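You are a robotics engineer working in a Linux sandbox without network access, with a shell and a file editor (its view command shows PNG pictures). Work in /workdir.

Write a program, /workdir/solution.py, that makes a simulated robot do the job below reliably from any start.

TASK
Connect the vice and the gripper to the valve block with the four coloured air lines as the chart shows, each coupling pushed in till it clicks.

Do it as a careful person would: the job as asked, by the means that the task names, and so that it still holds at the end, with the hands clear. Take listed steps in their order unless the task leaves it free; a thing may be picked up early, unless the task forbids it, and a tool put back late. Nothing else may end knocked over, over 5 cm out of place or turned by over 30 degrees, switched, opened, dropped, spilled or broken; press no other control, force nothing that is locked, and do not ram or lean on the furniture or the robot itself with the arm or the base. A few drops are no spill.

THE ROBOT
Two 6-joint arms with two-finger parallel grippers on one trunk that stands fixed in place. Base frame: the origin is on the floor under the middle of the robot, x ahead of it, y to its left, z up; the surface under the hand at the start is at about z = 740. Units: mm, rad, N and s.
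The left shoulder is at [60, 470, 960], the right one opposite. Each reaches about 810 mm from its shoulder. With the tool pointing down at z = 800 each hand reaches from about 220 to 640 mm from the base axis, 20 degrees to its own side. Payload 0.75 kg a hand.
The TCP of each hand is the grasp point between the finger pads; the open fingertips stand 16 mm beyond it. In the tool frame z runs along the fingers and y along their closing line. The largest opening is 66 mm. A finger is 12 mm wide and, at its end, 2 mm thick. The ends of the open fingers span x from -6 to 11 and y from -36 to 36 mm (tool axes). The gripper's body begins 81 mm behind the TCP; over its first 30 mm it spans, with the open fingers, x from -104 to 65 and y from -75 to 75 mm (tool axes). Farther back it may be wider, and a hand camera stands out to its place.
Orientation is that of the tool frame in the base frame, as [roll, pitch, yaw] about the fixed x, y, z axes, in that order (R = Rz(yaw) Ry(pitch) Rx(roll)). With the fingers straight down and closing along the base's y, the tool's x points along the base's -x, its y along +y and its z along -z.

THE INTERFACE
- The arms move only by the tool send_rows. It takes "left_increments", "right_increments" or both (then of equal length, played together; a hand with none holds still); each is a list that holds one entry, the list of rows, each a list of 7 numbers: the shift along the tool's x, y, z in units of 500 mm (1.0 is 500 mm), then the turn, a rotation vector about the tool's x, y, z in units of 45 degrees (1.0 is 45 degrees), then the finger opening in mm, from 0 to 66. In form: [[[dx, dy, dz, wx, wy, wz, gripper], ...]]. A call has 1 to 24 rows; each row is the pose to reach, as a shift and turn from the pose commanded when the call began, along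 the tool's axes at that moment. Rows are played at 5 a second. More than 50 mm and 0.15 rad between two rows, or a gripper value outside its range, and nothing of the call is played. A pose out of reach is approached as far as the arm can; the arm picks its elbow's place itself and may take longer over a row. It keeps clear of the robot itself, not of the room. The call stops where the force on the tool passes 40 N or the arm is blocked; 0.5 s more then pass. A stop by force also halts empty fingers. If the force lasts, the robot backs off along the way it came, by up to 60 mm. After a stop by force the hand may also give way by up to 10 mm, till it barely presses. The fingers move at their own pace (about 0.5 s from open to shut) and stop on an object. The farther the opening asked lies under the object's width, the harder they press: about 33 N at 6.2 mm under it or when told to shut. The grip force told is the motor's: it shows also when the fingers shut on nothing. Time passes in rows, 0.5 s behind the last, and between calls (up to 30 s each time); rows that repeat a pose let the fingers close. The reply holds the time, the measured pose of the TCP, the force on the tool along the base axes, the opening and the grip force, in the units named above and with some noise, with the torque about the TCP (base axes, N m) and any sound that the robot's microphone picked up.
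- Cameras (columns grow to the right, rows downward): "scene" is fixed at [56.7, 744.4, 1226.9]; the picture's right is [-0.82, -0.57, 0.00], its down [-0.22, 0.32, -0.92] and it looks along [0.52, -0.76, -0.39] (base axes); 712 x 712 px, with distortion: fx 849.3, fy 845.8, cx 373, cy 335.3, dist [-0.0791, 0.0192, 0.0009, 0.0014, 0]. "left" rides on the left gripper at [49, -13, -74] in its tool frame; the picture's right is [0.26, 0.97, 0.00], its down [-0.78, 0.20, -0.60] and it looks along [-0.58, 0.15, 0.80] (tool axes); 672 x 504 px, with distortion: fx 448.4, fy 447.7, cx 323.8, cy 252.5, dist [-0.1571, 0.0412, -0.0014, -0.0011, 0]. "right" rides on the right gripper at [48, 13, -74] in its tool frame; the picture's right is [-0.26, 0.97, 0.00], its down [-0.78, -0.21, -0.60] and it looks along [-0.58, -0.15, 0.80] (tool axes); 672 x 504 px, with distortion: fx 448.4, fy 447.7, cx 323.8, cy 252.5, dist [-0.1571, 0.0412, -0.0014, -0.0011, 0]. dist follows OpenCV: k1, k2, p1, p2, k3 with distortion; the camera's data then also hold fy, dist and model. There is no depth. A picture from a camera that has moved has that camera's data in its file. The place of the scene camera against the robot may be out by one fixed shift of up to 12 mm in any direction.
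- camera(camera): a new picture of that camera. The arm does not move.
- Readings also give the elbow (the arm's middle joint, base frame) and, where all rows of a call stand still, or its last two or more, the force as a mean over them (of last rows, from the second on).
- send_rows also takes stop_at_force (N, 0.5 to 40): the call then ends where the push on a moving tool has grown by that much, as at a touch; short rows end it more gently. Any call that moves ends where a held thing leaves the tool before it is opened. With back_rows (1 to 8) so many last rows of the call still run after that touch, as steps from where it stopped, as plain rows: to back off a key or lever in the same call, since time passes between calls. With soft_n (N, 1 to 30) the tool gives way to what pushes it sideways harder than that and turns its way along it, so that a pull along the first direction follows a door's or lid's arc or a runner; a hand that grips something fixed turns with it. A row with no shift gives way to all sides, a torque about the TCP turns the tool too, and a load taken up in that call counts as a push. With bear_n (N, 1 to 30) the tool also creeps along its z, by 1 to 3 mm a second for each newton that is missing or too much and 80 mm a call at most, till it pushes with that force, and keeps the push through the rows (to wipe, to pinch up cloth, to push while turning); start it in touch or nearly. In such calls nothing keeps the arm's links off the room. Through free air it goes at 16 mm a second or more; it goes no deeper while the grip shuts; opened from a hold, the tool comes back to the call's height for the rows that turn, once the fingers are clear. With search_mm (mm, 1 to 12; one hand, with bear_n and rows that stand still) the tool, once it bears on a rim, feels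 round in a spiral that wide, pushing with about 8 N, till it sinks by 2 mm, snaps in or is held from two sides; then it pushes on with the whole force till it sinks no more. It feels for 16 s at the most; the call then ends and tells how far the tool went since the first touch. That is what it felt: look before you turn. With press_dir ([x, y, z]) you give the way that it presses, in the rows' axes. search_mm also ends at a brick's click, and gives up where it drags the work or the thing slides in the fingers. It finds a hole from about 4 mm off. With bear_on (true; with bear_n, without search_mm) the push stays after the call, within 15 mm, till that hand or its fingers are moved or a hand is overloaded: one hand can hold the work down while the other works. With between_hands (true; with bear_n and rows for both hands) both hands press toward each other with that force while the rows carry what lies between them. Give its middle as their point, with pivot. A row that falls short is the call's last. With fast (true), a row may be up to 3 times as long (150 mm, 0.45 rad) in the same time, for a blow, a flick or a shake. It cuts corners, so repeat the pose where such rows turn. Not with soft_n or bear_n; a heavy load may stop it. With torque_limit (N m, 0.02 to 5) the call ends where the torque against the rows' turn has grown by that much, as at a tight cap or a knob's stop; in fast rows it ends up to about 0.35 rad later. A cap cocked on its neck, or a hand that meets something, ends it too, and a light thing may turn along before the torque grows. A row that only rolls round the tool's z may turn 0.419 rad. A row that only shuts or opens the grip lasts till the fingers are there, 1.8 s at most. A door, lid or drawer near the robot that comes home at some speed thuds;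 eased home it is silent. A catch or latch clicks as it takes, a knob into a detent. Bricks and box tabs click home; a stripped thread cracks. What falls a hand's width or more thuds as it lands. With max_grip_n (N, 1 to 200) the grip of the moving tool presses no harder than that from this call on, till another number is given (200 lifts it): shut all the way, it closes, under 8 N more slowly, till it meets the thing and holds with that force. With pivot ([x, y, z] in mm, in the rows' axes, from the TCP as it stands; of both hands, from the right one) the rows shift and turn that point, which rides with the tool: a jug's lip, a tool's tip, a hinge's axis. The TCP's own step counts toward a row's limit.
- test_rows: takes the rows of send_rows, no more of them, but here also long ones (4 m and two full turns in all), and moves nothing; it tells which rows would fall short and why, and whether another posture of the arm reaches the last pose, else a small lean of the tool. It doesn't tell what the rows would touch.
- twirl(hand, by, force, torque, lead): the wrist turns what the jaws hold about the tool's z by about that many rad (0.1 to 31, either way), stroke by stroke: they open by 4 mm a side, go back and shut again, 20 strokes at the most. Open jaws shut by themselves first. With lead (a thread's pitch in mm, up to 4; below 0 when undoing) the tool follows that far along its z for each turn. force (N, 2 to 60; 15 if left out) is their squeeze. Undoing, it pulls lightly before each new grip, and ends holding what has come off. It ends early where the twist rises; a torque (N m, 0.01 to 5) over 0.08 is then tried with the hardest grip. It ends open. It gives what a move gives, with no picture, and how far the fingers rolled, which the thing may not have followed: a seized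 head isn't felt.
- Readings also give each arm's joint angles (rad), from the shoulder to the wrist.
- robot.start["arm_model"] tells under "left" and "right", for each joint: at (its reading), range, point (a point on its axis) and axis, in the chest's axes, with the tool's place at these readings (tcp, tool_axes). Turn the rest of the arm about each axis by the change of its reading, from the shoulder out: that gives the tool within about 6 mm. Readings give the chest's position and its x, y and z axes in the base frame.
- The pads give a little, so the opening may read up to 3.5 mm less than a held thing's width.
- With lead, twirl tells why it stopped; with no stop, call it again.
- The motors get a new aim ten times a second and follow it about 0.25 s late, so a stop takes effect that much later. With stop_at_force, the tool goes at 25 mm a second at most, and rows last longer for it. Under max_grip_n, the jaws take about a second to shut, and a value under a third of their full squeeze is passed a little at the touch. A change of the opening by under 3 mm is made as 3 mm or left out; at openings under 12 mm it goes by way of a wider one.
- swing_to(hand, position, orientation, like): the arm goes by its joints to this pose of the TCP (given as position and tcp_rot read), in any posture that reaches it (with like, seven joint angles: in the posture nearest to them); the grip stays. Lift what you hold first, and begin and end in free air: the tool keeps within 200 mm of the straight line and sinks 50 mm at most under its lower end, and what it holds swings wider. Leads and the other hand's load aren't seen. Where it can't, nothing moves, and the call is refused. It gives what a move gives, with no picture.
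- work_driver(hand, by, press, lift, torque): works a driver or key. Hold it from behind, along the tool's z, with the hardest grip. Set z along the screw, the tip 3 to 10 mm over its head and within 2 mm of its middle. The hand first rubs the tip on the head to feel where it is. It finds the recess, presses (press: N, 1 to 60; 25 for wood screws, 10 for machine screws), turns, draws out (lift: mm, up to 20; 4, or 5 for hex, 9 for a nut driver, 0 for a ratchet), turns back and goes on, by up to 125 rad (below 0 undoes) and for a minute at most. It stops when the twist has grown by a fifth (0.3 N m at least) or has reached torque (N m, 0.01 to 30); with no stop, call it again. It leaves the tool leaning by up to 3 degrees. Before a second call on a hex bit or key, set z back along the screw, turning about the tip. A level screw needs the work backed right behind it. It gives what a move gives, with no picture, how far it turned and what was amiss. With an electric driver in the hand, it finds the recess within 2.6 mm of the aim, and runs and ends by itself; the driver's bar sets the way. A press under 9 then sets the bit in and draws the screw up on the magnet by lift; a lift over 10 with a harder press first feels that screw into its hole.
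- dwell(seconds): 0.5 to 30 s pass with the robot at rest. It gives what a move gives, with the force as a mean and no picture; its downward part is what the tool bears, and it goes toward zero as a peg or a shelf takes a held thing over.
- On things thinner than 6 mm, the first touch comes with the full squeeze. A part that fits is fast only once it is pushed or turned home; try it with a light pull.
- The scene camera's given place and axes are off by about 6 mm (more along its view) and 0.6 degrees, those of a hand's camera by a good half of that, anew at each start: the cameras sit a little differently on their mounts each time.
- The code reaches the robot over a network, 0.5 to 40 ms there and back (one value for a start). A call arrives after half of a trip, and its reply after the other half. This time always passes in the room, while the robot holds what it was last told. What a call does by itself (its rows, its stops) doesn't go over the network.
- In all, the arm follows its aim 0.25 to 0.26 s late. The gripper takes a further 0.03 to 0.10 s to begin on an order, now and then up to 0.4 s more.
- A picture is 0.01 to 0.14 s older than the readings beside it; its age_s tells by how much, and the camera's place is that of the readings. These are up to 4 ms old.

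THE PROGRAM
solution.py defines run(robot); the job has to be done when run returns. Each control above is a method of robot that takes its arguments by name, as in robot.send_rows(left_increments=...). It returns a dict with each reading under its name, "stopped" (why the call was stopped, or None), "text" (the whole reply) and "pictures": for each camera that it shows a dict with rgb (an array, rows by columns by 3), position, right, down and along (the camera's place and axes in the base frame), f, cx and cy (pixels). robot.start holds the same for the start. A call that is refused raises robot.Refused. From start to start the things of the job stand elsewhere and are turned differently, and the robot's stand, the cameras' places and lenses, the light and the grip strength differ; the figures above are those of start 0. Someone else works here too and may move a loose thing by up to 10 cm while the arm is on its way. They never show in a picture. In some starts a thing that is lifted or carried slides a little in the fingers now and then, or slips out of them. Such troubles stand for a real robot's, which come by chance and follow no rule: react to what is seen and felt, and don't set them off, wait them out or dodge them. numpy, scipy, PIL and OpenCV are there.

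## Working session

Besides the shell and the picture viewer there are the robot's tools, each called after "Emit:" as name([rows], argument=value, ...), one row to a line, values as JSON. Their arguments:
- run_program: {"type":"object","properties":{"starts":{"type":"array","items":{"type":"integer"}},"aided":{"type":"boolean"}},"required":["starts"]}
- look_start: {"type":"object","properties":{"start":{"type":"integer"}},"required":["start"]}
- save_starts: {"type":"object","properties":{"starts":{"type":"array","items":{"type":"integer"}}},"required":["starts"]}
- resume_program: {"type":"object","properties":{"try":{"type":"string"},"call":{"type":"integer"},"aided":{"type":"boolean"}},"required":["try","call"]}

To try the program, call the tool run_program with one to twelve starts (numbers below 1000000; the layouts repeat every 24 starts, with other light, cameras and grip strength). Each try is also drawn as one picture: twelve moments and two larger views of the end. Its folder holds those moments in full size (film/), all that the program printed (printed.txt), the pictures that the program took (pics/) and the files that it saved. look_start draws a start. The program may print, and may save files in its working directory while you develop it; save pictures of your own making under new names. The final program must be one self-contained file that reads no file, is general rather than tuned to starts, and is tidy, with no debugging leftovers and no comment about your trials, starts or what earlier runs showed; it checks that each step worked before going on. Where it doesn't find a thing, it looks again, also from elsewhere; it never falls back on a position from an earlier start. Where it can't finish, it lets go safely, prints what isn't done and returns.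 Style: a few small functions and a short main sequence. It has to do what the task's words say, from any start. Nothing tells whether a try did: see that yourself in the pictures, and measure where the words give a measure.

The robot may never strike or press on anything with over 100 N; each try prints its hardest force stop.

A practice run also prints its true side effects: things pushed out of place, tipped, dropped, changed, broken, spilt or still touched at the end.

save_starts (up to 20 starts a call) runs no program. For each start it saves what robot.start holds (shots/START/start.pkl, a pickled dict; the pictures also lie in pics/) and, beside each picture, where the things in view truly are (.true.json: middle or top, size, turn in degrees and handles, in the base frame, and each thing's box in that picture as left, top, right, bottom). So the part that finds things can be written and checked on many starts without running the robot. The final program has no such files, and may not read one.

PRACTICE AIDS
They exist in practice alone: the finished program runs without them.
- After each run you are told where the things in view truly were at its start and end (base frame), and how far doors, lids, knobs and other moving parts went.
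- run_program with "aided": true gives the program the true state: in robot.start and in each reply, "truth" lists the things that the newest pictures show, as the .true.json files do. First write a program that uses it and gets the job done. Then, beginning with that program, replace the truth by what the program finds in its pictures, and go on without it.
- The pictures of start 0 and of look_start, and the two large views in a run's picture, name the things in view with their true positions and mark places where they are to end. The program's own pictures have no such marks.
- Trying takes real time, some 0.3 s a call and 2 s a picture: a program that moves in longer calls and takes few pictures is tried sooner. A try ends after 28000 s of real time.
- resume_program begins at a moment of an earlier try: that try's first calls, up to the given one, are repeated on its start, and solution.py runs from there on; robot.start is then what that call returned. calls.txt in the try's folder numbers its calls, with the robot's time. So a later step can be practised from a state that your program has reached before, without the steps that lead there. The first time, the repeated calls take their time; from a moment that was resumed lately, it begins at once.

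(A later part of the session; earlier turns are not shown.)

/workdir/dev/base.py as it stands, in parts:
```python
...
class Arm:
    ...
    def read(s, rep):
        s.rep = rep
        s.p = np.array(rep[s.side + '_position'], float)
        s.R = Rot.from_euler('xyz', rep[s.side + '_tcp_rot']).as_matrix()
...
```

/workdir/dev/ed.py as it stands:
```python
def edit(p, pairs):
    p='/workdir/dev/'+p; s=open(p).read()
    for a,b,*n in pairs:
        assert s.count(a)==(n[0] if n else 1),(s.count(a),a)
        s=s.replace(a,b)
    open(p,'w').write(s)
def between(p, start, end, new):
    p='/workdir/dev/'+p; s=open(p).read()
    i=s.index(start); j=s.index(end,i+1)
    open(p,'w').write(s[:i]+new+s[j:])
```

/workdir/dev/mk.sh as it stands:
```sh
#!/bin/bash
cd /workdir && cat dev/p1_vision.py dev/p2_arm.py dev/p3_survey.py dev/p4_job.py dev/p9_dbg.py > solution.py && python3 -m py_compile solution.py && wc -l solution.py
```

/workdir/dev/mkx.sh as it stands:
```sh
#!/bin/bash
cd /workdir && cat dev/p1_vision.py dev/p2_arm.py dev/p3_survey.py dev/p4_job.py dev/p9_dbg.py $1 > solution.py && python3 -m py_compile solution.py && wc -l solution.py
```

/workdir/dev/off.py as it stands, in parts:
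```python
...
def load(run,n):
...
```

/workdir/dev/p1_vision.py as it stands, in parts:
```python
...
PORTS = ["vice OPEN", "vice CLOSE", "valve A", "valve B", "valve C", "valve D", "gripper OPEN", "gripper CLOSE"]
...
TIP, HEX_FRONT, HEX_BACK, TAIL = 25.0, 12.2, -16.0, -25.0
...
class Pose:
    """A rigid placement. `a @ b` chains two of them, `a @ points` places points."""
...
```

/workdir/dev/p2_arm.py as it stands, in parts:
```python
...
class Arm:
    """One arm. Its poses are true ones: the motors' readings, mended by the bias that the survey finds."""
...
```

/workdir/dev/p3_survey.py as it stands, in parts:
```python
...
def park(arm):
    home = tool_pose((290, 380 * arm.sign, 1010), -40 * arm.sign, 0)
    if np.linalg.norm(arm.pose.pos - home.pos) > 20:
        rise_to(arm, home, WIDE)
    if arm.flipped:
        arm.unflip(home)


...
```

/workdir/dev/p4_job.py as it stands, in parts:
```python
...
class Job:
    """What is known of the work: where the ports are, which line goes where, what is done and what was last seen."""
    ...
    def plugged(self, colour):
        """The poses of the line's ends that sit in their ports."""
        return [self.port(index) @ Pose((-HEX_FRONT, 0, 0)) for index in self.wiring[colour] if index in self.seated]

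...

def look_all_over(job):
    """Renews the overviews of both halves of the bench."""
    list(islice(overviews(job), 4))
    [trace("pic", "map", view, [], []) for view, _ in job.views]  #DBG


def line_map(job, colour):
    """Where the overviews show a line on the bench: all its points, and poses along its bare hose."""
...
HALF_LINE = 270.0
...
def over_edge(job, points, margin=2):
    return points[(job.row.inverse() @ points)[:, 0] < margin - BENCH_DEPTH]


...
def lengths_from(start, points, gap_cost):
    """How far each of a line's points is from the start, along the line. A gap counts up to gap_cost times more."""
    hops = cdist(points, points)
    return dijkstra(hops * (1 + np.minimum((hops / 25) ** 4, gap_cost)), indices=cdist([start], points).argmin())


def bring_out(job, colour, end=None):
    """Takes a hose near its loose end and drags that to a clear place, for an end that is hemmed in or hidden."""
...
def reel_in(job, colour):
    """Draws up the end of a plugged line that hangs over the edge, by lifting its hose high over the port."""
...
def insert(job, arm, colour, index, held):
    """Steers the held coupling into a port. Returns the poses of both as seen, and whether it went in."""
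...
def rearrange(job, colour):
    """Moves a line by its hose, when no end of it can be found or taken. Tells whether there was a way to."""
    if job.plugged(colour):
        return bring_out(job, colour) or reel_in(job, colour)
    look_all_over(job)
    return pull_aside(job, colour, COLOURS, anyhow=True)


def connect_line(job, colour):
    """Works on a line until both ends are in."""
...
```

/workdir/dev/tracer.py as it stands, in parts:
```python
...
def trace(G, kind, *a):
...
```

```bash
cd /workdir/dev; cat p2_arm.py; diff bak47/p4_job.py p4_job.py | head -150
```

```text
# ---------------------------------------------------------------- arms

JOINTS = [0, 1, 3, 4, 5, 6]
PLAY = np.array([0.0015, 0.013, 0.0065, 0.003, 0.0035, 0.0035])  # how far friction makes each joint trail its command
STIFFNESS = np.array([77.0, 260.0, 280.0, 75.0, 160.0, 8.0])  # N m per rad
WAIST_TORQUE = 9.5  # N m
WRIST = (0, 0, -200)  # in the tool frame
ARM_LENGTH = 606.0  # from shoulder to wrist
ROW_UNITS = np.repeat([500, np.pi / 4], 3)
FINGERS_DOWN = np.diag([-1.0, 1.0, -1.0])
OPEN, WIDE, SHUT_ON_HEXAGON = 28.0, 66.0, 15.0


def tool_pose(pos, heading, lean, roll=0.0):
    """The tool with its camera behind it, its fingers leaning forward by lean, rolled about the heading."""
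    return Pose(pos, Rotation.from_euler("ZXY", [heading, roll, -lean], degrees=True).as_matrix() @ FINGERS_DOWN)


class Arm:
    """One arm. Its poses are true ones: the motors' readings, mended by the bias that the survey finds."""

    def __init__(self, robot, side):
        self.robot, self.side = robot, side
        self.sign = 1 if side == "left" else -1
        self.model = robot.start["arm_model"][side]
        self.chest = Pose(robot.start["chest position"], np.transpose(robot.start["chest axes"]))
        self.shoulder = self.chest @ self.model["point"][1]
        self.bias, self.camera_shift = np.zeros(6), np.zeros(3)
        self.lead, self.opening = np.zeros(6), WIDE
        self.clicked = self.popped = False
        self.take_reading(robot.start)

    def take_reading(self, reply):
        def value(name):
            return np.array(reply[f"{self.side}_{name}"], float)
        self.read = Pose(value("position"), Rotation.from_euler("xyz", value("tcp_rot")).as_matrix())
        self.joints = self.solve(self.read, value("joint angles")[JOINTS])
        self.width, self.force = float(value("width")), value("force")
        self.listen(reply)
        self.text = reply["text"]  #DBG
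        self.grasp, self.t = value("grasp_force"), reply["t"]  #DBG
        self.truth = reply.get("truth")  #DBG

    def listen(self, reply):
        self.clicked |= "snap" in reply["text"] or "click" in reply["text"]
        self.popped |= "heard: pop" in reply["text"]

    @property
    def pose(self):
        return self.kinematics(self.joints + self.bias)[0]

    def look(self):
        reply = self.robot.camera(camera=self.side)
        trace("call", reply)  #DBG
        self.listen(reply)
        view = View(reply["pictures"][self.side])
        self.mount = self.read.inverse() @ view.camera
        view.camera = self.pose @ self.mount.shifted(self.camera_shift)
        return view

    def kinematics(self, joints):
        """The tool's pose and the Jacobian at these joint angles."""
        moved, axes, points = self.chest, [], []
        for joint, angle in zip(JOINTS, joints):
            axis, point = unit(np.array(self.model["axis"][joint])), np.array(self.model["point"][joint])
            axes.append(moved.rot @ axis)
            points.append(moved @ point)
            turn = cv2.Rodrigues(axis * (angle - self.model["at"][joint]))[0]
            moved = moved @ Pose(point - turn @ point, turn)
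        tool = moved @ Pose(self.model["tcp"], Rotation.from_matrix(np.transpose(self.model["tool_axes"])).as_matrix())
        return tool, np.vstack([np.cross(axes, tool.pos - points).T, np.transpose(axes)])

    def solve(self, pose, joints):
        """The joint angles near the given ones that put the tool at this pose."""
        weights = np.array([1, 1, 1, 200, 200, 200])
        for _ in range(3):
            tool, jacobian = self.kinematics(joints)
            jacobian, gap = jacobian * weights[:, None], tool.twist_to(pose) * weights
            joints = joints + np.linalg.solve(jacobian.T @ jacobian + 25 * np.eye(6), jacobian.T @ gap)
        return joints

    def angles_of(self, pose):
        """Heading, roll and lean of a tool pose; the heading is counted the way round that the wrist can turn."""
        heading, roll, pitch = Rotation.from_matrix(pose.rot @ FINGERS_DOWN).as_euler("ZXY", degrees=True)
        outward = heading_of(pose @ WRIST - self.shoulder)
        return np.array([outward + (heading - outward + 180) % 360 - 180, roll, -pitch]), outward

    def wrist_heading(self, pose):
        return self.angles_of(pose)[0][0]

    def stretch(self, pose):
        """How far the wrist is from the shoulder in this pose."""
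        return np.linalg.norm(pose @ WRIST - self.shoulder)

    def bend(self, pose):
        """How far the wrist is bent in the arm's plane. Near zero it may flip over."""
        toward = unit(pose @ WRIST - self.shoulder)
        forearm = np.arccos(min(self.stretch(pose) / ARM_LENGTH, 1)) - np.arcsin(toward[2])
        return np.degrees(np.arctan2(-pose.rot[2, 2], pose.rot[:2, 2] @ unit(toward[:2])) - forearm)

    def reaches(self, pose, margin=0.0):
        (heading, _, _), outward = self.angles_of(pose)
        in_range = 225 < self.stretch(pose) < 592 - margin and abs(heading - outward) < 160 - margin
        return in_range and self.bend(pose) > 2

    def follows(self, *poses):
        """Whether the hand can go through these poses without the wrist having to turn the long way round."""
        return all(map(self.reaches, poses)) and np.all(np.abs(np.diff(list(map(self.wrist_heading, poses)))) < 180)

    def steps(self, start, end):
        """Joint angles that lead from start to end in steps short enough for rows."""
        step = self.kinematics(start)[0].twist_to(self.kinematics(end)[0])
        if np.linalg.norm(step[:3]) < 45 and np.linalg.norm(step[3:]) < 0.135:
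            return [end]
        return self.steps(start, (start + end) / 2) + self.steps((start + end) / 2, end)

    def send(self, commands):
        """Plays joint commands as rows. Tells whether nothing stopped them."""
        low, high = np.array(self.model["range"])[JOINTS].T
        way = [self.joints + self.lead]
        for command in np.clip(commands, low + 0.03, high - 0.03):
            way += self.steps(way[-1], command)
        for part in np.array_split(way[1:], 1 + (len(way) - 2) // 24):
            origin = self.kinematics(self.joints + self.lead)[0].inverse()
            steps = [origin @ self.kinematics(command)[0] for command in part]
            rows = [np.r_[Pose().twist_to(step) / ROW_UNITS, self.opening].tolist() for step in steps]
            reply = self.robot.send_rows(**{f"{self.side}_increments": [rows]})
            self.take_reading(reply)
            trace("call", reply)  #DBG
            if reply["stopped"] or "out of reach" in reply["text"]:
                self.lead = np.zeros(6)
                return False
            self.lead = part[-1] - self.joints
        return True

    def move(self, *targets, pace=30.0):
        """Goes straight through the targets, each joint's command leading it by its play. Tells whether it arrived."""
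        way, end = [], np.r_[self.pose.pos, self.angles_of(self.pose)[0]]
        for target in targets:
            start, end = end, np.r_[target.pos, self.angles_of(target)[0]]
            count = 1 + int(max(np.linalg.norm((end - start)[:3]) / pace, np.abs(end - start)[3:].sum() / 6))
            way += [start + (end - start) * step / count for step in (*range(1, count), count - 0.25, count)]
        before, joints, lead, commands = self.joints, self.joints, np.clip(self.lead, -PLAY, PLAY), []
        for point in way:
            following = self.solve(tool_pose(point[:3], point[3], point[5], point[4]), joints + self.bias) - self.bias
            lead = lead + ramp(np.abs(following - joints), 0, 0.001) * (PLAY * np.sign(following - joints) - lead)
            joints = following
            commands.append(joints + lead)
        done = self.send(commands)
        if done:
            self.lead = np.where(np.abs(self.joints - before) > 0.004, lead, np.clip(self.lead, -PLAY, PLAY))
        trace("move", self, targets[-1])  #DBG
        gap = targets[-1].twist_to(self.pose)
        return done and np.linalg.norm(gap[:3]) < 30 and np.linalg.norm(gap[3:]) < 0.35

    @property
    def flipped(self):
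        return self.joints[4] < 0

    def unflip(self, pose):
        """Swings to a pose in free air so that the wrist is the usual way round again."""
        waist, shoulder, elbow = self.joints[:3].tolist()
        orientation = Rotation.from_matrix(pose.rot).as_euler("xyz").tolist()
        with suppress(self.robot.Refused):
            self.take_reading(self.robot.swing_to(hand=self.side, position=pose.pos.tolist(), orientation=orientation,
                                                  like=[waist, shoulder, 0, elbow, 0, 1, 0]))
            self.lead = np.zeros(6)
        trace("UNFLIP", self.joints)  #DBG

    def grip(self, opening):
        self.opening = float(opening)
        self.send([self.joints + self.lead] * 3)

    def ease(self):
        """Stops pressing."""
        self.send([self.joints + self.lead / 2] + [self.joints] * 2)
        trace("move", self, self.pose)  #DBG

    def press(self, point, direction, force, pose=None):
        """Presses on a point, from the given pose or as it stands: each soft joint is bent by its share of the force.

        What the waist cannot give without counting as blocked is made up by pressing a little aslant."""
        tool, jacobian = self.kinematics(self.joints + self.bias)
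        ways, twists = (direction, np.cross(UP, direction)), (tool.twist_to(pose or tool), np.r_[direction, 0, 0, 0])
        ahead, aside = (jacobian.T @ np.r_[way, np.cross(point - tool.pos, way)] / 1000 for way in ways)
        excess = force * ahead[0] - np.clip(force * ahead[0], -WAIST_TORQUE, WAIST_TORQUE)
        shift, onward = (np.linalg.lstsq(jacobian, twist, rcond=1e-6)[0] for twist in twists)
        play = PLAY * np.clip((shift + onward) / 3e-4, -1, 1)
        command = self.joints + shift + play + (force * ahead - excess * aside / aside[0]) / STIFFNESS
        self.send([(self.joints + self.lead + command) / 2] + [command] * (3 if pose else 2))
        trace("move", self, self.pose)  #DBG
164c164,167
<     mask = (np.take_along_axis(paints, steepness.argmax(0)[None], 0)[0] > 0.5) & (steepness.max(0) > 0.6)
---
>     sides = np.sign([[(job.row.inverse() @ view.camera.pos)[1:2]] for view in views])
>     # A raised hose vanishes where the left and the right pictures meet, so that seam is tried in two places.
>     choices = [(steepness + bias * sides).argmax(0) for bias in (-0.1, 0.1)]
>     mask = max(((np.choose(choice, paints) > 0.5) & (steepness.max(0) > 0.6) for choice in choices), key=np.sum)
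380a384,396
> def take_hose(arm, colour, spot, tool):
>     """Looks closely at a spot of a hose, centres the fingers on it and shuts them. Tells whether they hold it."""
>     above = backed_off(tool, 45)
>     if not (rise_to(arm, above.shifted(UP * 70), OPEN) and arm.move(above, pace=15)):
>         return False
>     view, asides = arm.look(), np.arange(-20, 20.1)
>     probes = spot @ np.array([[(x, aside + y, 0) for x in (-4, 0, 4) for y in (-3, -1, 1, 3)] for aside in asides])
>     scores = view.sample(view.paint[colour], probes).mean(1) - np.abs(asides) / 100
>     trace("pic", "hose", view, [], [], asides[scores.argmax()], scores.max())  #DBG
>     tool = tool.shifted(spot.rot[:, 1] * asides[scores.argmax()])
>     return scores.max() > 0.15 and arm.move(backed_off(tool, 22), pace=15) and close_on(arm, tool, bare_hose=True)
> 
> 
383c399
<     best = (np.inf, None, None, None)
---
>     best = (np.inf, None, None, None, None)
394,395c410,411
<                     best = (cost, arm, tool, way)
<     _, arm, tool, way = best
---
>                     best = (cost, arm, spot, tool, way)
>     _, arm, spot, tool, way = best
401,403c417
<     above = backed_off(tool, 45)
<     near = rise_to(arm, above.shifted(UP * 70), OPEN) and arm.move(above, backed_off(tool, 22), pace=15)
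<     if near and close_on(arm, tool, bare_hose=True) and carry(arm, way[:1], way[1:]):
---
>     if take_hose(arm, colour, spot, tool) and carry(arm, way[:1], way[1:]):
456,457c470,471
< def over_edge(job, points):
<     return points[(job.row.inverse() @ points)[:, 0] < 2 - BENCH_DEPTH]
---
> def over_edge(job, points, margin=2):
>     return points[(job.row.inverse() @ points)[:, 0] < margin - BENCH_DEPTH]
496c510
<     in_the_way = crossing or (side * (job.row.inverse() @ points)[:, 1]).min() < CLEAR_OF_PORTS
---
>     in_the_way = (side * (job.row.inverse() @ points)[:, 1]).min() < CLEAR_OF_PORTS
582a597,617
> def reel_in(job, colour):
>     """Draws up the end of a plugged line that hangs over the edge, by lifting its hose high over the port."""
>     points, hose = line_map(job, colour)
>     if not len(over_edge(job, points, 25)):
>         return False
>     tail = job.plugged(colour)[0] @ (TAIL, 0, 0)
>     toward = np.sign(job.port(job.free_ports(colour)[0]).pos[1] - tail[1])
> 
>     def arc(side, ahead):
>         def way_of(spot):
>             leash = 0.92 * np.linalg.norm(spot.pos - tail)
>             stages = [((-1, 0.2, 1), 15), ((ahead, 0.3, 1), 30), ((0, 1, 0.7), 15), ((-0.2, 1, 0), 0)]
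>             places = [tail + leash * job.row.rot @ unit(np.multiply(way, (1, side, 1))) for way, _ in stages]
>             tilts = [Pose.of(roll=-side * tilt).rot for _, tilt in stages]
>             return [spot.shifted(UP * 50)] + [Pose(place, tilt @ spot.rot) for place, tilt in zip(places, tilts)]
>         return way_of
>     trace("REEL", colour, tail, toward)  #DBG
>     return any(haul(job, colour, hose, lambda spot: -np.linalg.norm(spot.pos - tail) / 20, arc(side, ahead))
>                for ahead, side in product((0.35, 0.15, -0.05, -0.25), (toward, -toward)))
> 
> 
806c841
<         return bring_out(job, colour)
---
>         return bring_out(job, colour) or reel_in(job, colour)
```

```bash
cd /workdir/dev; python3 - <<'E'
import sys
sys.path.insert(0,'/workdir/dev')
from ed import *
edit('p4_job.py', [
('''    points, hose = line_map(job, colour)
    if not len(over_edge(job, points, 25)):
        return False
    tail = job.plugged(colour)[0] @ (TAIL, 0, 0)
''','''    (points, hose), tail = line_map(job, colour), job.plugged(colour)[0] @ (TAIL, 0, 0)
    trace("REEL?", len(over_edge(job, points, 25)), len(points) and lengths_from(tail, points[::3], 0).max())  #DBG
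    if not len(over_edge(job, points, 25)) or lengths_from(tail, points[::3], 0).max() > 1.5 * HALF_LINE:
        return False
'''),
('''    if job.plugged(colour):
        return bring_out(job, colour) or reel_in(job, colour)
    look_all_over(job)
    return pull_aside''','''    look_all_over(job)
    if job.plugged(colour):
        return reel_in(job, colour) or bring_out(job, colour)
    return pull_aside'''),
])
E
cat > resume1.py <<'E'


def run(robot):
    import pickle, sys
    sys.path.insert(0, '/workdir/dev')
    import tracer
    table = eval(open('/workdir/dev/resume.txt').read())
    if isinstance(table, dict): table = table[min(table, key=lambda t: abs(t - robot.start['t']))]
    st = pickle.load(open(table, 'rb'))
    tracer.CALLS[0] = st['call']; tracer.ORDER[:] = st['order']
    arms = [Arm(robot, "left"), Arm(robot, "right")]
    for arm, d in zip(arms, st['arms']): arm.__dict__.update(d)
    job = Job(arms, Pose(*st['row']), st['wiring'])
    job.seated, job.last_arm = st['seated'], arms[st['last']]
    job.sides, job.lanes, job.unheard = st['sides'], st['lanes'], st['unheard']
    trace("order", st['order'])
    connect_line(job, st['colour'])
    for arm in arms:
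        park(arm)
    print('missing', [name for index, name in enumerate(PORTS) if index not in job.seated - job.unheard])
E
./mkx.sh dev/resume1.py
```

```text
1615 solution.py
```

Emit:
resume_program(try="048_start240", call=511)

```text
start 240: the program ran to its end; ended at 1258 s after 184 calls; force stops 0; side effects: none; picture: runs/053_start240/film.png
truly, at the start (base frame, mm): blue air line middle [469.0, 234.0, 744.0]; blue coupling middle [417.0, 99.0, 747.0], turned 53.0 degrees; blue coupling middle [465.0, 90.0, 747.0], turned 92.0 degrees; yellow air line middle [363.0, -189.0, 744.0]; yellow coupling middle [312.0, -61.0, 747.0], turned 19.0 degrees; yellow coupling middle [356.0, -39.0, 747.0], turned 98.0 degrees; red air line middle [424.0, -206.0, 746.0]; red coupling middle [467.0, -72.0, 747.0], turned 161.0 degrees; red coupling middle [489.0, -79.0, 747.0], turned 154.0 degrees; green air line middle [409.0, 306.0, 744.0]; green coupling middle [325.0, 190.0, 747.0], turned 82.0 degrees; green coupling middle [368.0, 169.0, 747.0], turned 51.0 degrees
truly, at the end (base frame, mm): blue air line middle [461.0, 74.0, 851.0]; blue coupling middle [532.0, 176.0, 781.0], turned 86.0 degrees; blue coupling middle [532.0, -59.0, 782.0], turned -92.0 degrees; yellow air line middle [404.0, 101.0, 761.0]; yellow coupling middle [533.0, 223.0, 782.0], turned 75.0 degrees; yellow coupling middle [533.0, -19.0, 782.0], turned -89.0 degrees; red air line middle [514.0, -437.0, 744.0]; red coupling middle [466.0, -302.0, 747.0], turned 127.0 degrees; red coupling middle [519.0, -292.0, 747.0], turned 83.0 degrees; green air line middle [403.0, -52.0, 763.0]; green coupling middle [533.0, -175.0, 782.0], turned -84.0 degrees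; green coupling middle [533.0, 60.0, 782.0], turned -166.0 degrees
missing ['valve B', 'gripper CLOSE']
```

```bash
cd /workdir; grep -E "REEL|HAUL|BRING|PLUG|WORK|hose|gripped|FAST" runs/053_start240/log.txt | cut -c1-200 | head -40; dev/mk.sh
```

```text
REEL? 69 269.59
REEL blue [506.1 -61.5 783. ] 1.0
HAUL -10.55 left [291.2  -8.8 756.7] hpr[ 159.    17.6 -167.4] 5 [466.  143.4 795.7] hpr[ 159.    17.6 -167.4]
  pic 13 hose -14.0 0.73
gripped 2.6 33.2 0
WORK left blue [ 373.6 -101.4  747.5] hpr[-114.    0.    0.] vice CLOSE 0
gripped 14.9 33.0 0
PLUG blue vice CLOSE False
WORK left blue [395.9  29.7 747.5] hpr[-34.   0.   0.] vice CLOSE 0
BRING [397.9  30.6 745.2] [ 392.9 -201.2  744. ]
HAUL 1.73 right [374.6  88.6 756.7] hpr[176.   17.6 167.4] 3 [ 395.3 -199.3  766.7] hpr[-24.9  17.6 167.4]
  pic 25 hose -7.0 0.78
gripped 4.0 32.9 0
WORK right blue [ 455.1 -123.5  747.5] hpr[24.  0.  0.] vice CLOSE None
gripped 13.5 32.9 0
WORK left blue [385.1 160.  747.5] hpr[48.  0.  0.] vice CLOSE 0
WORK left blue [419.2 108.3 747.5] hpr[58.  0.  0.] vice CLOSE 0
gripped 13.5 33.0 0
PLUG blue vice CLOSE True
1595 solution.py
```

Emit:
run_program(starts=[264,266,276,277,279,281,282,283,284,285,286,287])

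```text
start 264: the program ran to its end; ended at 1435 s after 833 calls; force stops 0; side effects: none; picture: runs/054_start264/film.png
truly, at the start (base frame, mm): blue air line middle [469.0, 234.0, 744.0]; blue coupling middle [417.0, 99.0, 747.0], turned 53.0 degrees; blue coupling middle [465.0, 90.0, 747.0], turned 92.0 degrees; yellow air line middle [363.0, -189.0, 744.0]; yellow coupling middle [312.0, -61.0, 747.0], turned 19.0 degrees; yellow coupling middle [356.0, -39.0, 747.0], turned 98.0 degrees; red air line middle [424.0, -206.0, 746.0]; red coupling middle [467.0, -72.0, 747.0], turned 161.0 degrees; red coupling middle [489.0, -79.0, 747.0], turned 154.0 degrees; green air line middle [409.0, 306.0, 744.0]; green coupling middle [325.0, 190.0, 747.0], turned 82.0 degrees; green coupling middle [368.0, 169.0, 747.0], turned 51.0 degrees
truly, at the end (base frame, mm): blue air line middle [413.0, 59.0, 777.0]; blue coupling middle [533.0, -60.0, 782.0], turned -89.0 degrees; blue coupling middle [533.0, 176.0, 782.0], turned -89.0 degrees; yellow air line middle [405.0, 100.0, 760.0]; yellow coupling middle [533.0, 224.0, 782.0], turned -89.0 degrees; yellow coupling middle [533.0, -20.0, 782.0], turned -88.0 degrees; red air line middle [405.0, -93.0, 766.0]; red coupling middle [533.0, 20.0, 782.0], turned 90.0 degrees; red coupling middle [533.0, -224.0, 782.0], turned 93.0 degrees; green air line middle [407.0, -74.0, 763.0]; green coupling middle [533.0, 60.0, 782.0], turned -88.0 degrees; green coupling middle [533.0, -176.0, 782.0], turned 85.0 degrees
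All eight couplings clicked home.

start 266: the program ran to its end; ended at 1130 s after 693 calls; force stops 0; side effects: none; picture: runs/054_start266/film.png
truly, at the start (base frame, mm): blue air line middle [350.0, 301.0, 744.0]; blue coupling middle [401.0, 166.0, 747.0], turned -30.0 degrees; blue coupling middle [443.0, 190.0, 747.0], turned 150.0 degrees; yellow air line middle [322.0, -242.0, 744.0]; yellow coupling middle [270.0, -107.0, 747.0], turned 51.0 degrees; yellow coupling middle [318.0, -98.0, 747.0], turned 125.0 degrees; red air line middle [462.0, -189.0, 744.0]; red coupling middle [404.0, -60.0, 747.0], turned 107.0 degrees; red coupling middle [449.0, -44.0, 747.0], turned 115.0 degrees; green air line middle [393.0, 215.0, 750.0]; green coupling middle [344.0, 81.0, 747.0], turned 20.0 degrees; green coupling middle [392.0, 76.0, 747.0], turned -30.0 degrees
truly, at the end (base frame, mm): blue air line middle [353.0, 106.0, 765.0]; blue coupling middle [483.0, -10.0, 781.0], turned 93.0 degrees; blue coupling middle [483.0, 226.0, 782.0], turned 91.0 degrees; yellow air line middle [354.0, 153.0, 764.0]; yellow coupling middle [483.0, 274.0, 782.0], turned 87.0 degrees; yellow coupling middle [483.0, 30.0, 782.0], turned 88.0 degrees; red air line middle [355.0, -47.0, 764.0]; red coupling middle [483.0, 70.0, 782.0], turned -86.0 degrees; red coupling middle [483.0, -174.0, 782.0], turned 77.0 degrees; green air line middle [354.0, -12.0, 761.0]; green coupling middle [483.0, 110.0, 782.0], turned -88.0 degrees; green coupling middle [483.0, -126.0, 782.0], turned 89.0 degrees
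All eight couplings clicked home.

start 276: the program ran to its end; ended at 1405 s after 873 calls; force stops 0; side effects: none; picture: runs/054_start276/film.png
truly, at the start (base frame, mm): blue air line middle [408.0, 224.0, 744.0]; blue coupling middle [364.0, 88.0, 747.0], turned 69.0 degrees; blue coupling middle [411.0, 78.0, 747.0], turned 71.0 degrees; yellow air line middle [226.0, -259.0, 745.0]; yellow coupling middle [196.0, -122.0, 749.0], turned -73.0 degrees; yellow coupling middle [232.0, -118.0, 747.0], turned -12.0 degrees; red air line middle [339.0, -137.0, 744.0]; red coupling middle [330.0, 5.0, 747.0], turned 129.0 degrees; red coupling middle [378.0, 4.0, 747.0], turned 65.0 degrees; green air line middle [249.0, 293.0, 744.0]; green coupling middle [240.0, 150.0, 747.0], turned 114.0 degrees; green coupling middle [288.0, 155.0, 747.0], turned 83.0 degrees
truly, at the end (base frame, mm): blue air line middle [303.0, 104.0, 768.0]; blue coupling middle [433.0, -10.0, 782.0], turned 93.0 degrees; blue coupling middle [433.0, 226.0, 782.0], turned 90.0 degrees; yellow air line middle [318.0, 160.0, 768.0]; yellow coupling middle [433.0, 274.0, 782.0], turned -90.0 degrees; yellow coupling middle [433.0, 30.0, 782.0], turned -131.0 degrees; red air line middle [305.0, -53.0, 767.0]; red coupling middle [433.0, 70.0, 782.0], turned -90.0 degrees; red coupling middle [433.0, -174.0, 782.0], turned 81.0 degrees; green air line middle [304.0, -8.0, 761.0]; green coupling middle [433.0, -126.0, 782.0], turned 62.0 degrees; green coupling middle [433.0, 110.0, 782.0], turned -93.0 degrees
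All eight couplings clicked home.

start 277: the program ran to its end; ended at 1784 s after 1088 calls; force stops 3, the hardest at 40 N; side effects: none; picture: runs/054_start277/film.png
truly, at the start (base frame, mm): blue air line middle [417.0, 303.0, 744.0]; blue coupling middle [335.0, 186.0, 747.0], turned 52.0 degrees; blue coupling middle [377.0, 163.0, 747.0], turned 55.0 degrees; yellow air line middle [314.0, -55.0, 745.0]; yellow coupling middle [316.0, 89.0, 747.0], turned -5.0 degrees; yellow coupling middle [364.0, 80.0, 747.0], turned 5.0 degrees; red air line middle [344.0, -130.0, 744.0]; red coupling middle [333.0, 13.0, 747.0], turned 109.0 degrees; red coupling middle [381.0, 8.0, 747.0], turned 80.0 degrees; green air line middle [237.0, 367.0, 744.0]; green coupling middle [240.0, 223.0, 747.0], turned 119.0 degrees; green coupling middle [287.0, 232.0, 747.0], turned 88.0 degrees
truly, at the end (base frame, mm): blue air line middle [303.0, 105.0, 765.0]; blue coupling middle [433.0, -10.0, 782.0], turned -91.0 degrees; blue coupling middle [433.0, 226.0, 782.0], turned 91.0 degrees; yellow air line middle [310.0, 150.0, 777.0]; yellow coupling middle [433.0, 30.0, 781.0], turned -90.0 degrees; yellow coupling middle [432.0, 273.0, 781.0], turned -84.0 degrees; red air line middle [305.0, -53.0, 762.0]; red coupling middle [433.0, 70.0, 782.0], turned -87.0 degrees; red coupling middle [433.0, -174.0, 781.0], turned 86.0 degrees; green air line middle [305.0, -6.0, 761.0]; green coupling middle [433.0, -126.0, 782.0], turned -91.0 degrees; green coupling middle [433.0, 110.0, 782.0], turned -92.0 degrees
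All eight couplings clicked home.

start 279: the program ran to its end; ended at 1837 s after 1115 calls; force stops 0; side effects: none; picture: runs/054_start279/film.png
truly, at the start (base frame, mm): blue air line middle [487.0, 197.0, 745.0]; blue coupling middle [423.0, 72.0, 747.0], turned 10.0 degrees; blue coupling middle [467.0, 52.0, 747.0], turned 73.0 degrees; yellow air line middle [293.0, -219.0, 744.0]; yellow coupling middle [302.0, -75.0, 747.0], turned 6.0 degrees; yellow coupling middle [349.0, -85.0, 747.0], turned 52.0 degrees; red air line middle [508.0, -248.0, 744.0]; red coupling middle [429.0, -130.0, 747.0], turned 115.0 degrees; red coupling middle [471.0, -108.0, 747.0], turned 126.0 degrees; green air line middle [424.0, 111.0, 744.0]; green coupling middle [401.0, -31.0, 747.0], turned 108.0 degrees; green coupling middle [449.0, -30.0, 747.0], turned 77.0 degrees
truly, at the end (base frame, mm): blue air line middle [475.0, 233.0, 763.0]; blue coupling middle [565.0, 114.0, 747.0], turned -135.0 degrees; blue coupling middle [533.0, 176.0, 782.0], turned -89.0 degrees; yellow air line middle [404.0, 101.0, 762.0]; yellow coupling middle [533.0, 224.0, 782.0], turned -89.0 degrees; yellow coupling middle [533.0, -20.0, 781.0], turned -86.0 degrees; red air line middle [407.0, -90.0, 767.0]; red coupling middle [533.0, 20.0, 782.0], turned 89.0 degrees; red coupling middle [533.0, -224.0, 782.0], turned 89.0 degrees; green air line middle [405.0, -69.0, 766.0]; green coupling middle [533.0, -176.0, 782.0], turned -91.0 degrees; green coupling middle [533.0, 60.0, 782.0], turned 92.0 degrees
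Not connected: valve D

start 281: the program ran to its end; ended at 1258 s after 770 calls; force stops 0; side effects: none; picture: runs/054_start281/film.png
truly, at the start (base frame, mm): blue air line middle [425.0, 228.0, 744.0]; blue coupling middle [462.0, 89.0, 747.0], turned 88.0 degrees; blue coupling middle [505.0, 109.0, 747.0], turned 127.0 degrees; yellow air line middle [335.0, -297.0, 744.0]; yellow coupling middle [309.0, -155.0, 747.0], turned 39.0 degrees; yellow coupling middle [357.0, -155.0, 747.0], turned 22.0 degrees; red air line middle [385.0, -169.0, 744.0]; red coupling middle [385.0, -23.0, 747.0], turned 109.0 degrees; red coupling middle [425.0, -50.0, 747.0], turned 11.0 degrees; green air line middle [288.0, 262.0, 743.0]; green coupling middle [303.0, 119.0, 747.0], turned -166.0 degrees; green coupling middle [350.0, 132.0, 747.0], turned 177.0 degrees
truly, at the end (base frame, mm): blue air line middle [403.0, 57.0, 765.0]; blue coupling middle [533.0, -60.0, 782.0], turned -92.0 degrees; blue coupling middle [533.0, 176.0, 782.0], turned 96.0 degrees; yellow air line middle [404.0, 105.0, 762.0]; yellow coupling middle [533.0, 224.0, 782.0], turned -77.0 degrees; yellow coupling middle [532.0, -19.0, 781.0], turned 81.0 degrees; red air line middle [408.0, -118.0, 772.0]; red coupling middle [533.0, 20.0, 782.0], turned -89.0 degrees; red coupling middle [533.0, -224.0, 782.0], turned -89.0 degrees; green air line middle [404.0, -57.0, 763.0]; green coupling middle [533.0, -176.0, 782.0], turned -95.0 degrees; green coupling middle [533.0, 60.0, 782.0], turned 91.0 degrees
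All eight couplings clicked home.

start 282: the program ran to its end; ended at 961 s after 609 calls; force stops 0; side effects: none; picture: runs/054_start282/film.png
truly, at the start (base frame, mm): blue air line middle [430.0, 213.0, 744.0]; blue coupling middle [421.0, 69.0, 747.0], turned 70.0 degrees; blue coupling middle [469.0, 74.0, 747.0], turned 109.0 degrees; yellow air line middle [291.0, -147.0, 744.0]; yellow coupling middle [266.0, -5.0, 747.0], turned 40.0 degrees; yellow coupling middle [314.0, -5.0, 747.0], turned 114.0 degrees; red air line middle [404.0, -211.0, 744.0]; red coupling middle [381.0, -69.0, 747.0], turned 95.0 degrees; red coupling middle [429.0, -70.0, 747.0], turned 93.0 degrees; green air line middle [278.0, 238.0, 744.0]; green coupling middle [259.0, 96.0, 747.0], turned 110.0 degrees; green coupling middle [307.0, 97.0, 747.0], turned 79.0 degrees
truly, at the end (base frame, mm): blue air line middle [353.0, 60.0, 765.0]; blue coupling middle [483.0, -60.0, 782.0], turned -92.0 degrees; blue coupling middle [483.0, 176.0, 782.0], turned 90.0 degrees; yellow air line middle [365.0, 86.0, 765.0]; yellow coupling middle [483.0, 224.0, 782.0], turned -88.0 degrees; yellow coupling middle [483.0, -20.0, 782.0], turned -89.0 degrees; red air line middle [355.0, -102.0, 765.0]; red coupling middle [483.0, 20.0, 782.0], turned 89.0 degrees; red coupling middle [483.0, -224.0, 782.0], turned -90.0 degrees; green air line middle [354.0, -57.0, 760.0]; green coupling middle [483.0, -176.0, 782.0], turned -95.0 degrees; green coupling middle [483.0, 60.0, 782.0], turned 111.0 degrees
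All eight couplings clicked home.

start 283: the program ran to its end; ended at 965 s after 614 calls; force stops 0; side effects: none; picture: runs/054_start283/film.png
truly, at the start (base frame, mm): blue air line middle [420.0, 272.0, 745.0]; blue coupling middle [418.0, 132.0, 747.0], turned -138.0 degrees; blue coupling middle [454.0, 135.0, 749.0], turned -71.0 degrees; yellow air line middle [384.0, -111.0, 744.0]; yellow coupling middle [378.0, 33.0, 747.0], turned 22.0 degrees; yellow coupling middle [425.0, 28.0, 747.0], turned 113.0 degrees; red air line middle [397.0, -212.0, 747.0]; red coupling middle [348.0, -77.0, 748.0], turned -80.0 degrees; red coupling middle [393.0, -68.0, 748.0], turned -80.0 degrees; green air line middle [296.0, 213.0, 744.0]; green coupling middle [309.0, 72.0, 747.0], turned 97.0 degrees
truly, at the end (base frame, mm): blue air line middle [353.0, 58.0, 763.0]; blue coupling middle [483.0, -60.0, 782.0], turned -87.0 degrees; blue coupling middle [483.0, 176.0, 782.0], turned -100.0 degrees; yellow air line middle [355.0, 101.0, 762.0]; yellow coupling middle [483.0, 224.0, 782.0], turned 89.0 degrees; yellow coupling middle [483.0, -20.0, 782.0], turned -90.0 degrees; red air line middle [355.0, -102.0, 765.0]; red coupling middle [483.0, 20.0, 782.0], turned 89.0 degrees; red coupling middle [483.0, -224.0, 782.0], turned -78.0 degrees; green air line middle [354.0, -57.0, 762.0]; green coupling middle [483.0, -176.0, 782.0], turned -92.0 degrees; green coupling middle [483.0, 60.0, 782.0], turned 98.0 degrees
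All eight couplings clicked home.

start 284: the program ran to its end; ended at 1017 s after 627 calls; force stops 0; side effects: none; picture: runs/054_start284/film.png
truly, at the start (base frame, mm): blue air line middle [375.0, 188.0, 747.0]; blue coupling middle [412.0, 44.0, 748.0], turned -125.0 degrees; blue coupling middle [475.0, 82.0, 748.0], turned -56.0 degrees; yellow air line middle [359.0, -222.0, 744.0]; yellow coupling middle [318.0, -84.0, 747.0], turned 47.0 degrees; yellow coupling middle [366.0, -78.0, 747.0], turned 120.0 degrees; red air line middle [486.0, -203.0, 744.0]; red coupling middle [447.0, -65.0, 747.0], turned 102.0 degrees; red coupling middle [495.0, -60.0, 747.0], turned 99.0 degrees; green air line middle [391.0, 151.0, 745.0]; green coupling middle [306.0, 33.0, 748.0], turned -118.0 degrees; green coupling middle [354.0, 13.0, 747.0], turned 44.0 degrees
truly, at the end (base frame, mm): blue air line middle [404.0, 60.0, 767.0]; blue coupling middle [533.0, -60.0, 782.0], turned 90.0 degrees; blue coupling middle [533.0, 176.0, 782.0], turned 91.0 degrees; yellow air line middle [404.0, 101.0, 763.0]; yellow coupling middle [533.0, 224.0, 782.0], turned -66.0 degrees; yellow coupling middle [533.0, -20.0, 782.0], turned 89.0 degrees; red air line middle [404.0, -102.0, 768.0]; red coupling middle [533.0, 20.0, 782.0], turned 88.0 degrees; red coupling middle [533.0, -224.0, 782.0], turned -90.0 degrees; green air line middle [425.0, -59.0, 765.0]; green coupling middle [533.0, -176.0, 782.0], turned -89.0 degrees; green coupling middle [533.0, 60.0, 782.0], turned -89.0 degrees
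All eight couplings clicked home.

start 285: the program ran to its end; ended at 1082 s after 678 calls; force stops 0; side effects: none; picture: runs/054_start285/film.png
truly, at the start (base frame, mm): blue air line middle [385.0, 301.0, 744.0]; blue coupling middle [374.0, 157.0, 747.0], turned 69.0 degrees; blue coupling middle [421.0, 161.0, 747.0], turned 108.0 degrees; yellow air line middle [245.0, -174.0, 744.0]; yellow coupling middle [256.0, -30.0, 747.0], turned 10.0 degrees; yellow coupling middle [303.0, -42.0, 747.0], turned 50.0 degrees; red air line middle [334.0, -228.0, 744.0]; red coupling middle [370.0, -89.0, 747.0], turned 72.0 degrees; red coupling middle [413.0, -109.0, 747.0], turned 69.0 degrees; green air line middle [299.0, 193.0, 744.0]; green coupling middle [304.0, 49.0, 747.0], turned 119.0 degrees; green coupling middle [351.0, 59.0, 747.0], turned 88.0 degrees
truly, at the end (base frame, mm): blue air line middle [354.0, 106.0, 764.0]; blue coupling middle [483.0, -10.0, 782.0], turned 91.0 degrees; blue coupling middle [483.0, 226.0, 782.0], turned 90.0 degrees; yellow air line middle [354.0, 153.0, 763.0]; yellow coupling middle [483.0, 274.0, 782.0], turned -83.0 degrees; yellow coupling middle [483.0, 30.0, 782.0], turned 27.0 degrees; red air line middle [355.0, -52.0, 765.0]; red coupling middle [483.0, 70.0, 782.0], turned -89.0 degrees; red coupling middle [483.0, -174.0, 782.0], turned 86.0 degrees; green air line middle [354.0, -7.0, 763.0]; green coupling middle [483.0, -126.0, 782.0], turned -94.0 degrees; green coupling middle [483.0, 110.0, 782.0], turned 94.0 degrees
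All eight couplings clicked home.

start 286: the program ran to its end; ended at 1415 s after 838 calls; force stops 2, the hardest at 40 N; side effects: none; picture: runs/054_start286/film.png
truly, at the start (base frame, mm): blue air line middle [369.0, 150.0, 748.0]; blue coupling middle [428.0, 17.0, 748.0], turned -60.0 degrees; blue coupling middle [461.0, 41.0, 748.0], turned -59.0 degrees; yellow air line middle [271.0, -293.0, 744.0]; yellow coupling middle [302.0, -152.0, 747.0], turned 111.0 degrees; red air line middle [420.0, -235.0, 744.0]; red coupling middle [421.0, -91.0, 747.0], turned 86.0 degrees; red coupling middle [468.0, -100.0, 747.0], turned 83.0 degrees; green air line middle [360.0, 99.0, 745.0]; green coupling middle [284.0, -24.0, 747.0], turned -17.0 degrees; green coupling middle [329.0, -40.0, 747.0], turned -15.0 degrees
truly, at the end (base frame, mm): blue air line middle [353.0, -41.0, 765.0]; blue coupling middle [483.0, -160.0, 782.0], turned -97.0 degrees; blue coupling middle [483.0, 76.0, 782.0], turned 91.0 degrees; yellow air line middle [353.0, 0.0, 766.0]; yellow coupling middle [483.0, 124.0, 782.0], turned -89.0 degrees; yellow coupling middle [483.0, -120.0, 782.0], turned 89.0 degrees; red air line middle [354.0, -197.0, 771.0]; red coupling middle [483.0, -80.0, 782.0], turned 94.0 degrees; red coupling middle [483.0, -324.0, 782.0], turned -88.0 degrees; green air line middle [360.0, -156.0, 774.0]; green coupling middle [483.0, -276.0, 782.0], turned 89.0 degrees; green coupling middle [483.0, -40.0, 782.0], turned -89.0 degrees
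All eight couplings clicked home.

start 287: the program ran to its end; ended at 1223 s after 735 calls; force stops 0; side effects: none; picture: runs/054_start287/film.png
truly, at the start (base frame, mm): blue air line middle [496.0, 200.0, 744.0]; blue coupling middle [431.0, 73.0, 747.0], turned 59.0 degrees; blue coupling middle [476.0, 56.0, 747.0], turned 61.0 degrees; yellow air line middle [351.0, -303.0, 745.0]; yellow coupling middle [315.0, -162.0, 747.0], turned 43.0 degrees; yellow coupling middle [347.0, -163.0, 748.0], turned -75.0 degrees; red air line middle [394.0, -236.0, 745.0]; red coupling middle [423.0, -97.0, 747.0], turned -18.0 degrees; red coupling middle [469.0, -111.0, 747.0], turned -7.0 degrees; green air line middle [386.0, 223.0, 744.0]; green coupling middle [332.0, 90.0, 747.0], turned 95.0 degrees; green coupling middle [379.0, 79.0, 747.0], turned 64.0 degrees
truly, at the end (base frame, mm): blue air line middle [402.0, 57.0, 766.0]; blue coupling middle [533.0, -60.0, 782.0], turned -90.0 degrees; blue coupling middle [533.0, 176.0, 782.0], turned -91.0 degrees; yellow air line middle [404.0, 106.0, 761.0]; yellow coupling middle [533.0, 224.0, 782.0], turned 89.0 degrees; yellow coupling middle [533.0, -20.0, 782.0], turned 88.0 degrees; red air line middle [405.0, -102.0, 767.0]; red coupling middle [533.0, 20.0, 782.0], turned 89.0 degrees; red coupling middle [533.0, -224.0, 782.0], turned 73.0 degrees; green air line middle [404.0, -58.0, 763.0]; green coupling middle [533.0, -176.0, 782.0], turned 90.0 degrees; green coupling middle [533.0, 60.0, 782.0], turned 91.0 degrees
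All eight couplings clicked home.
```

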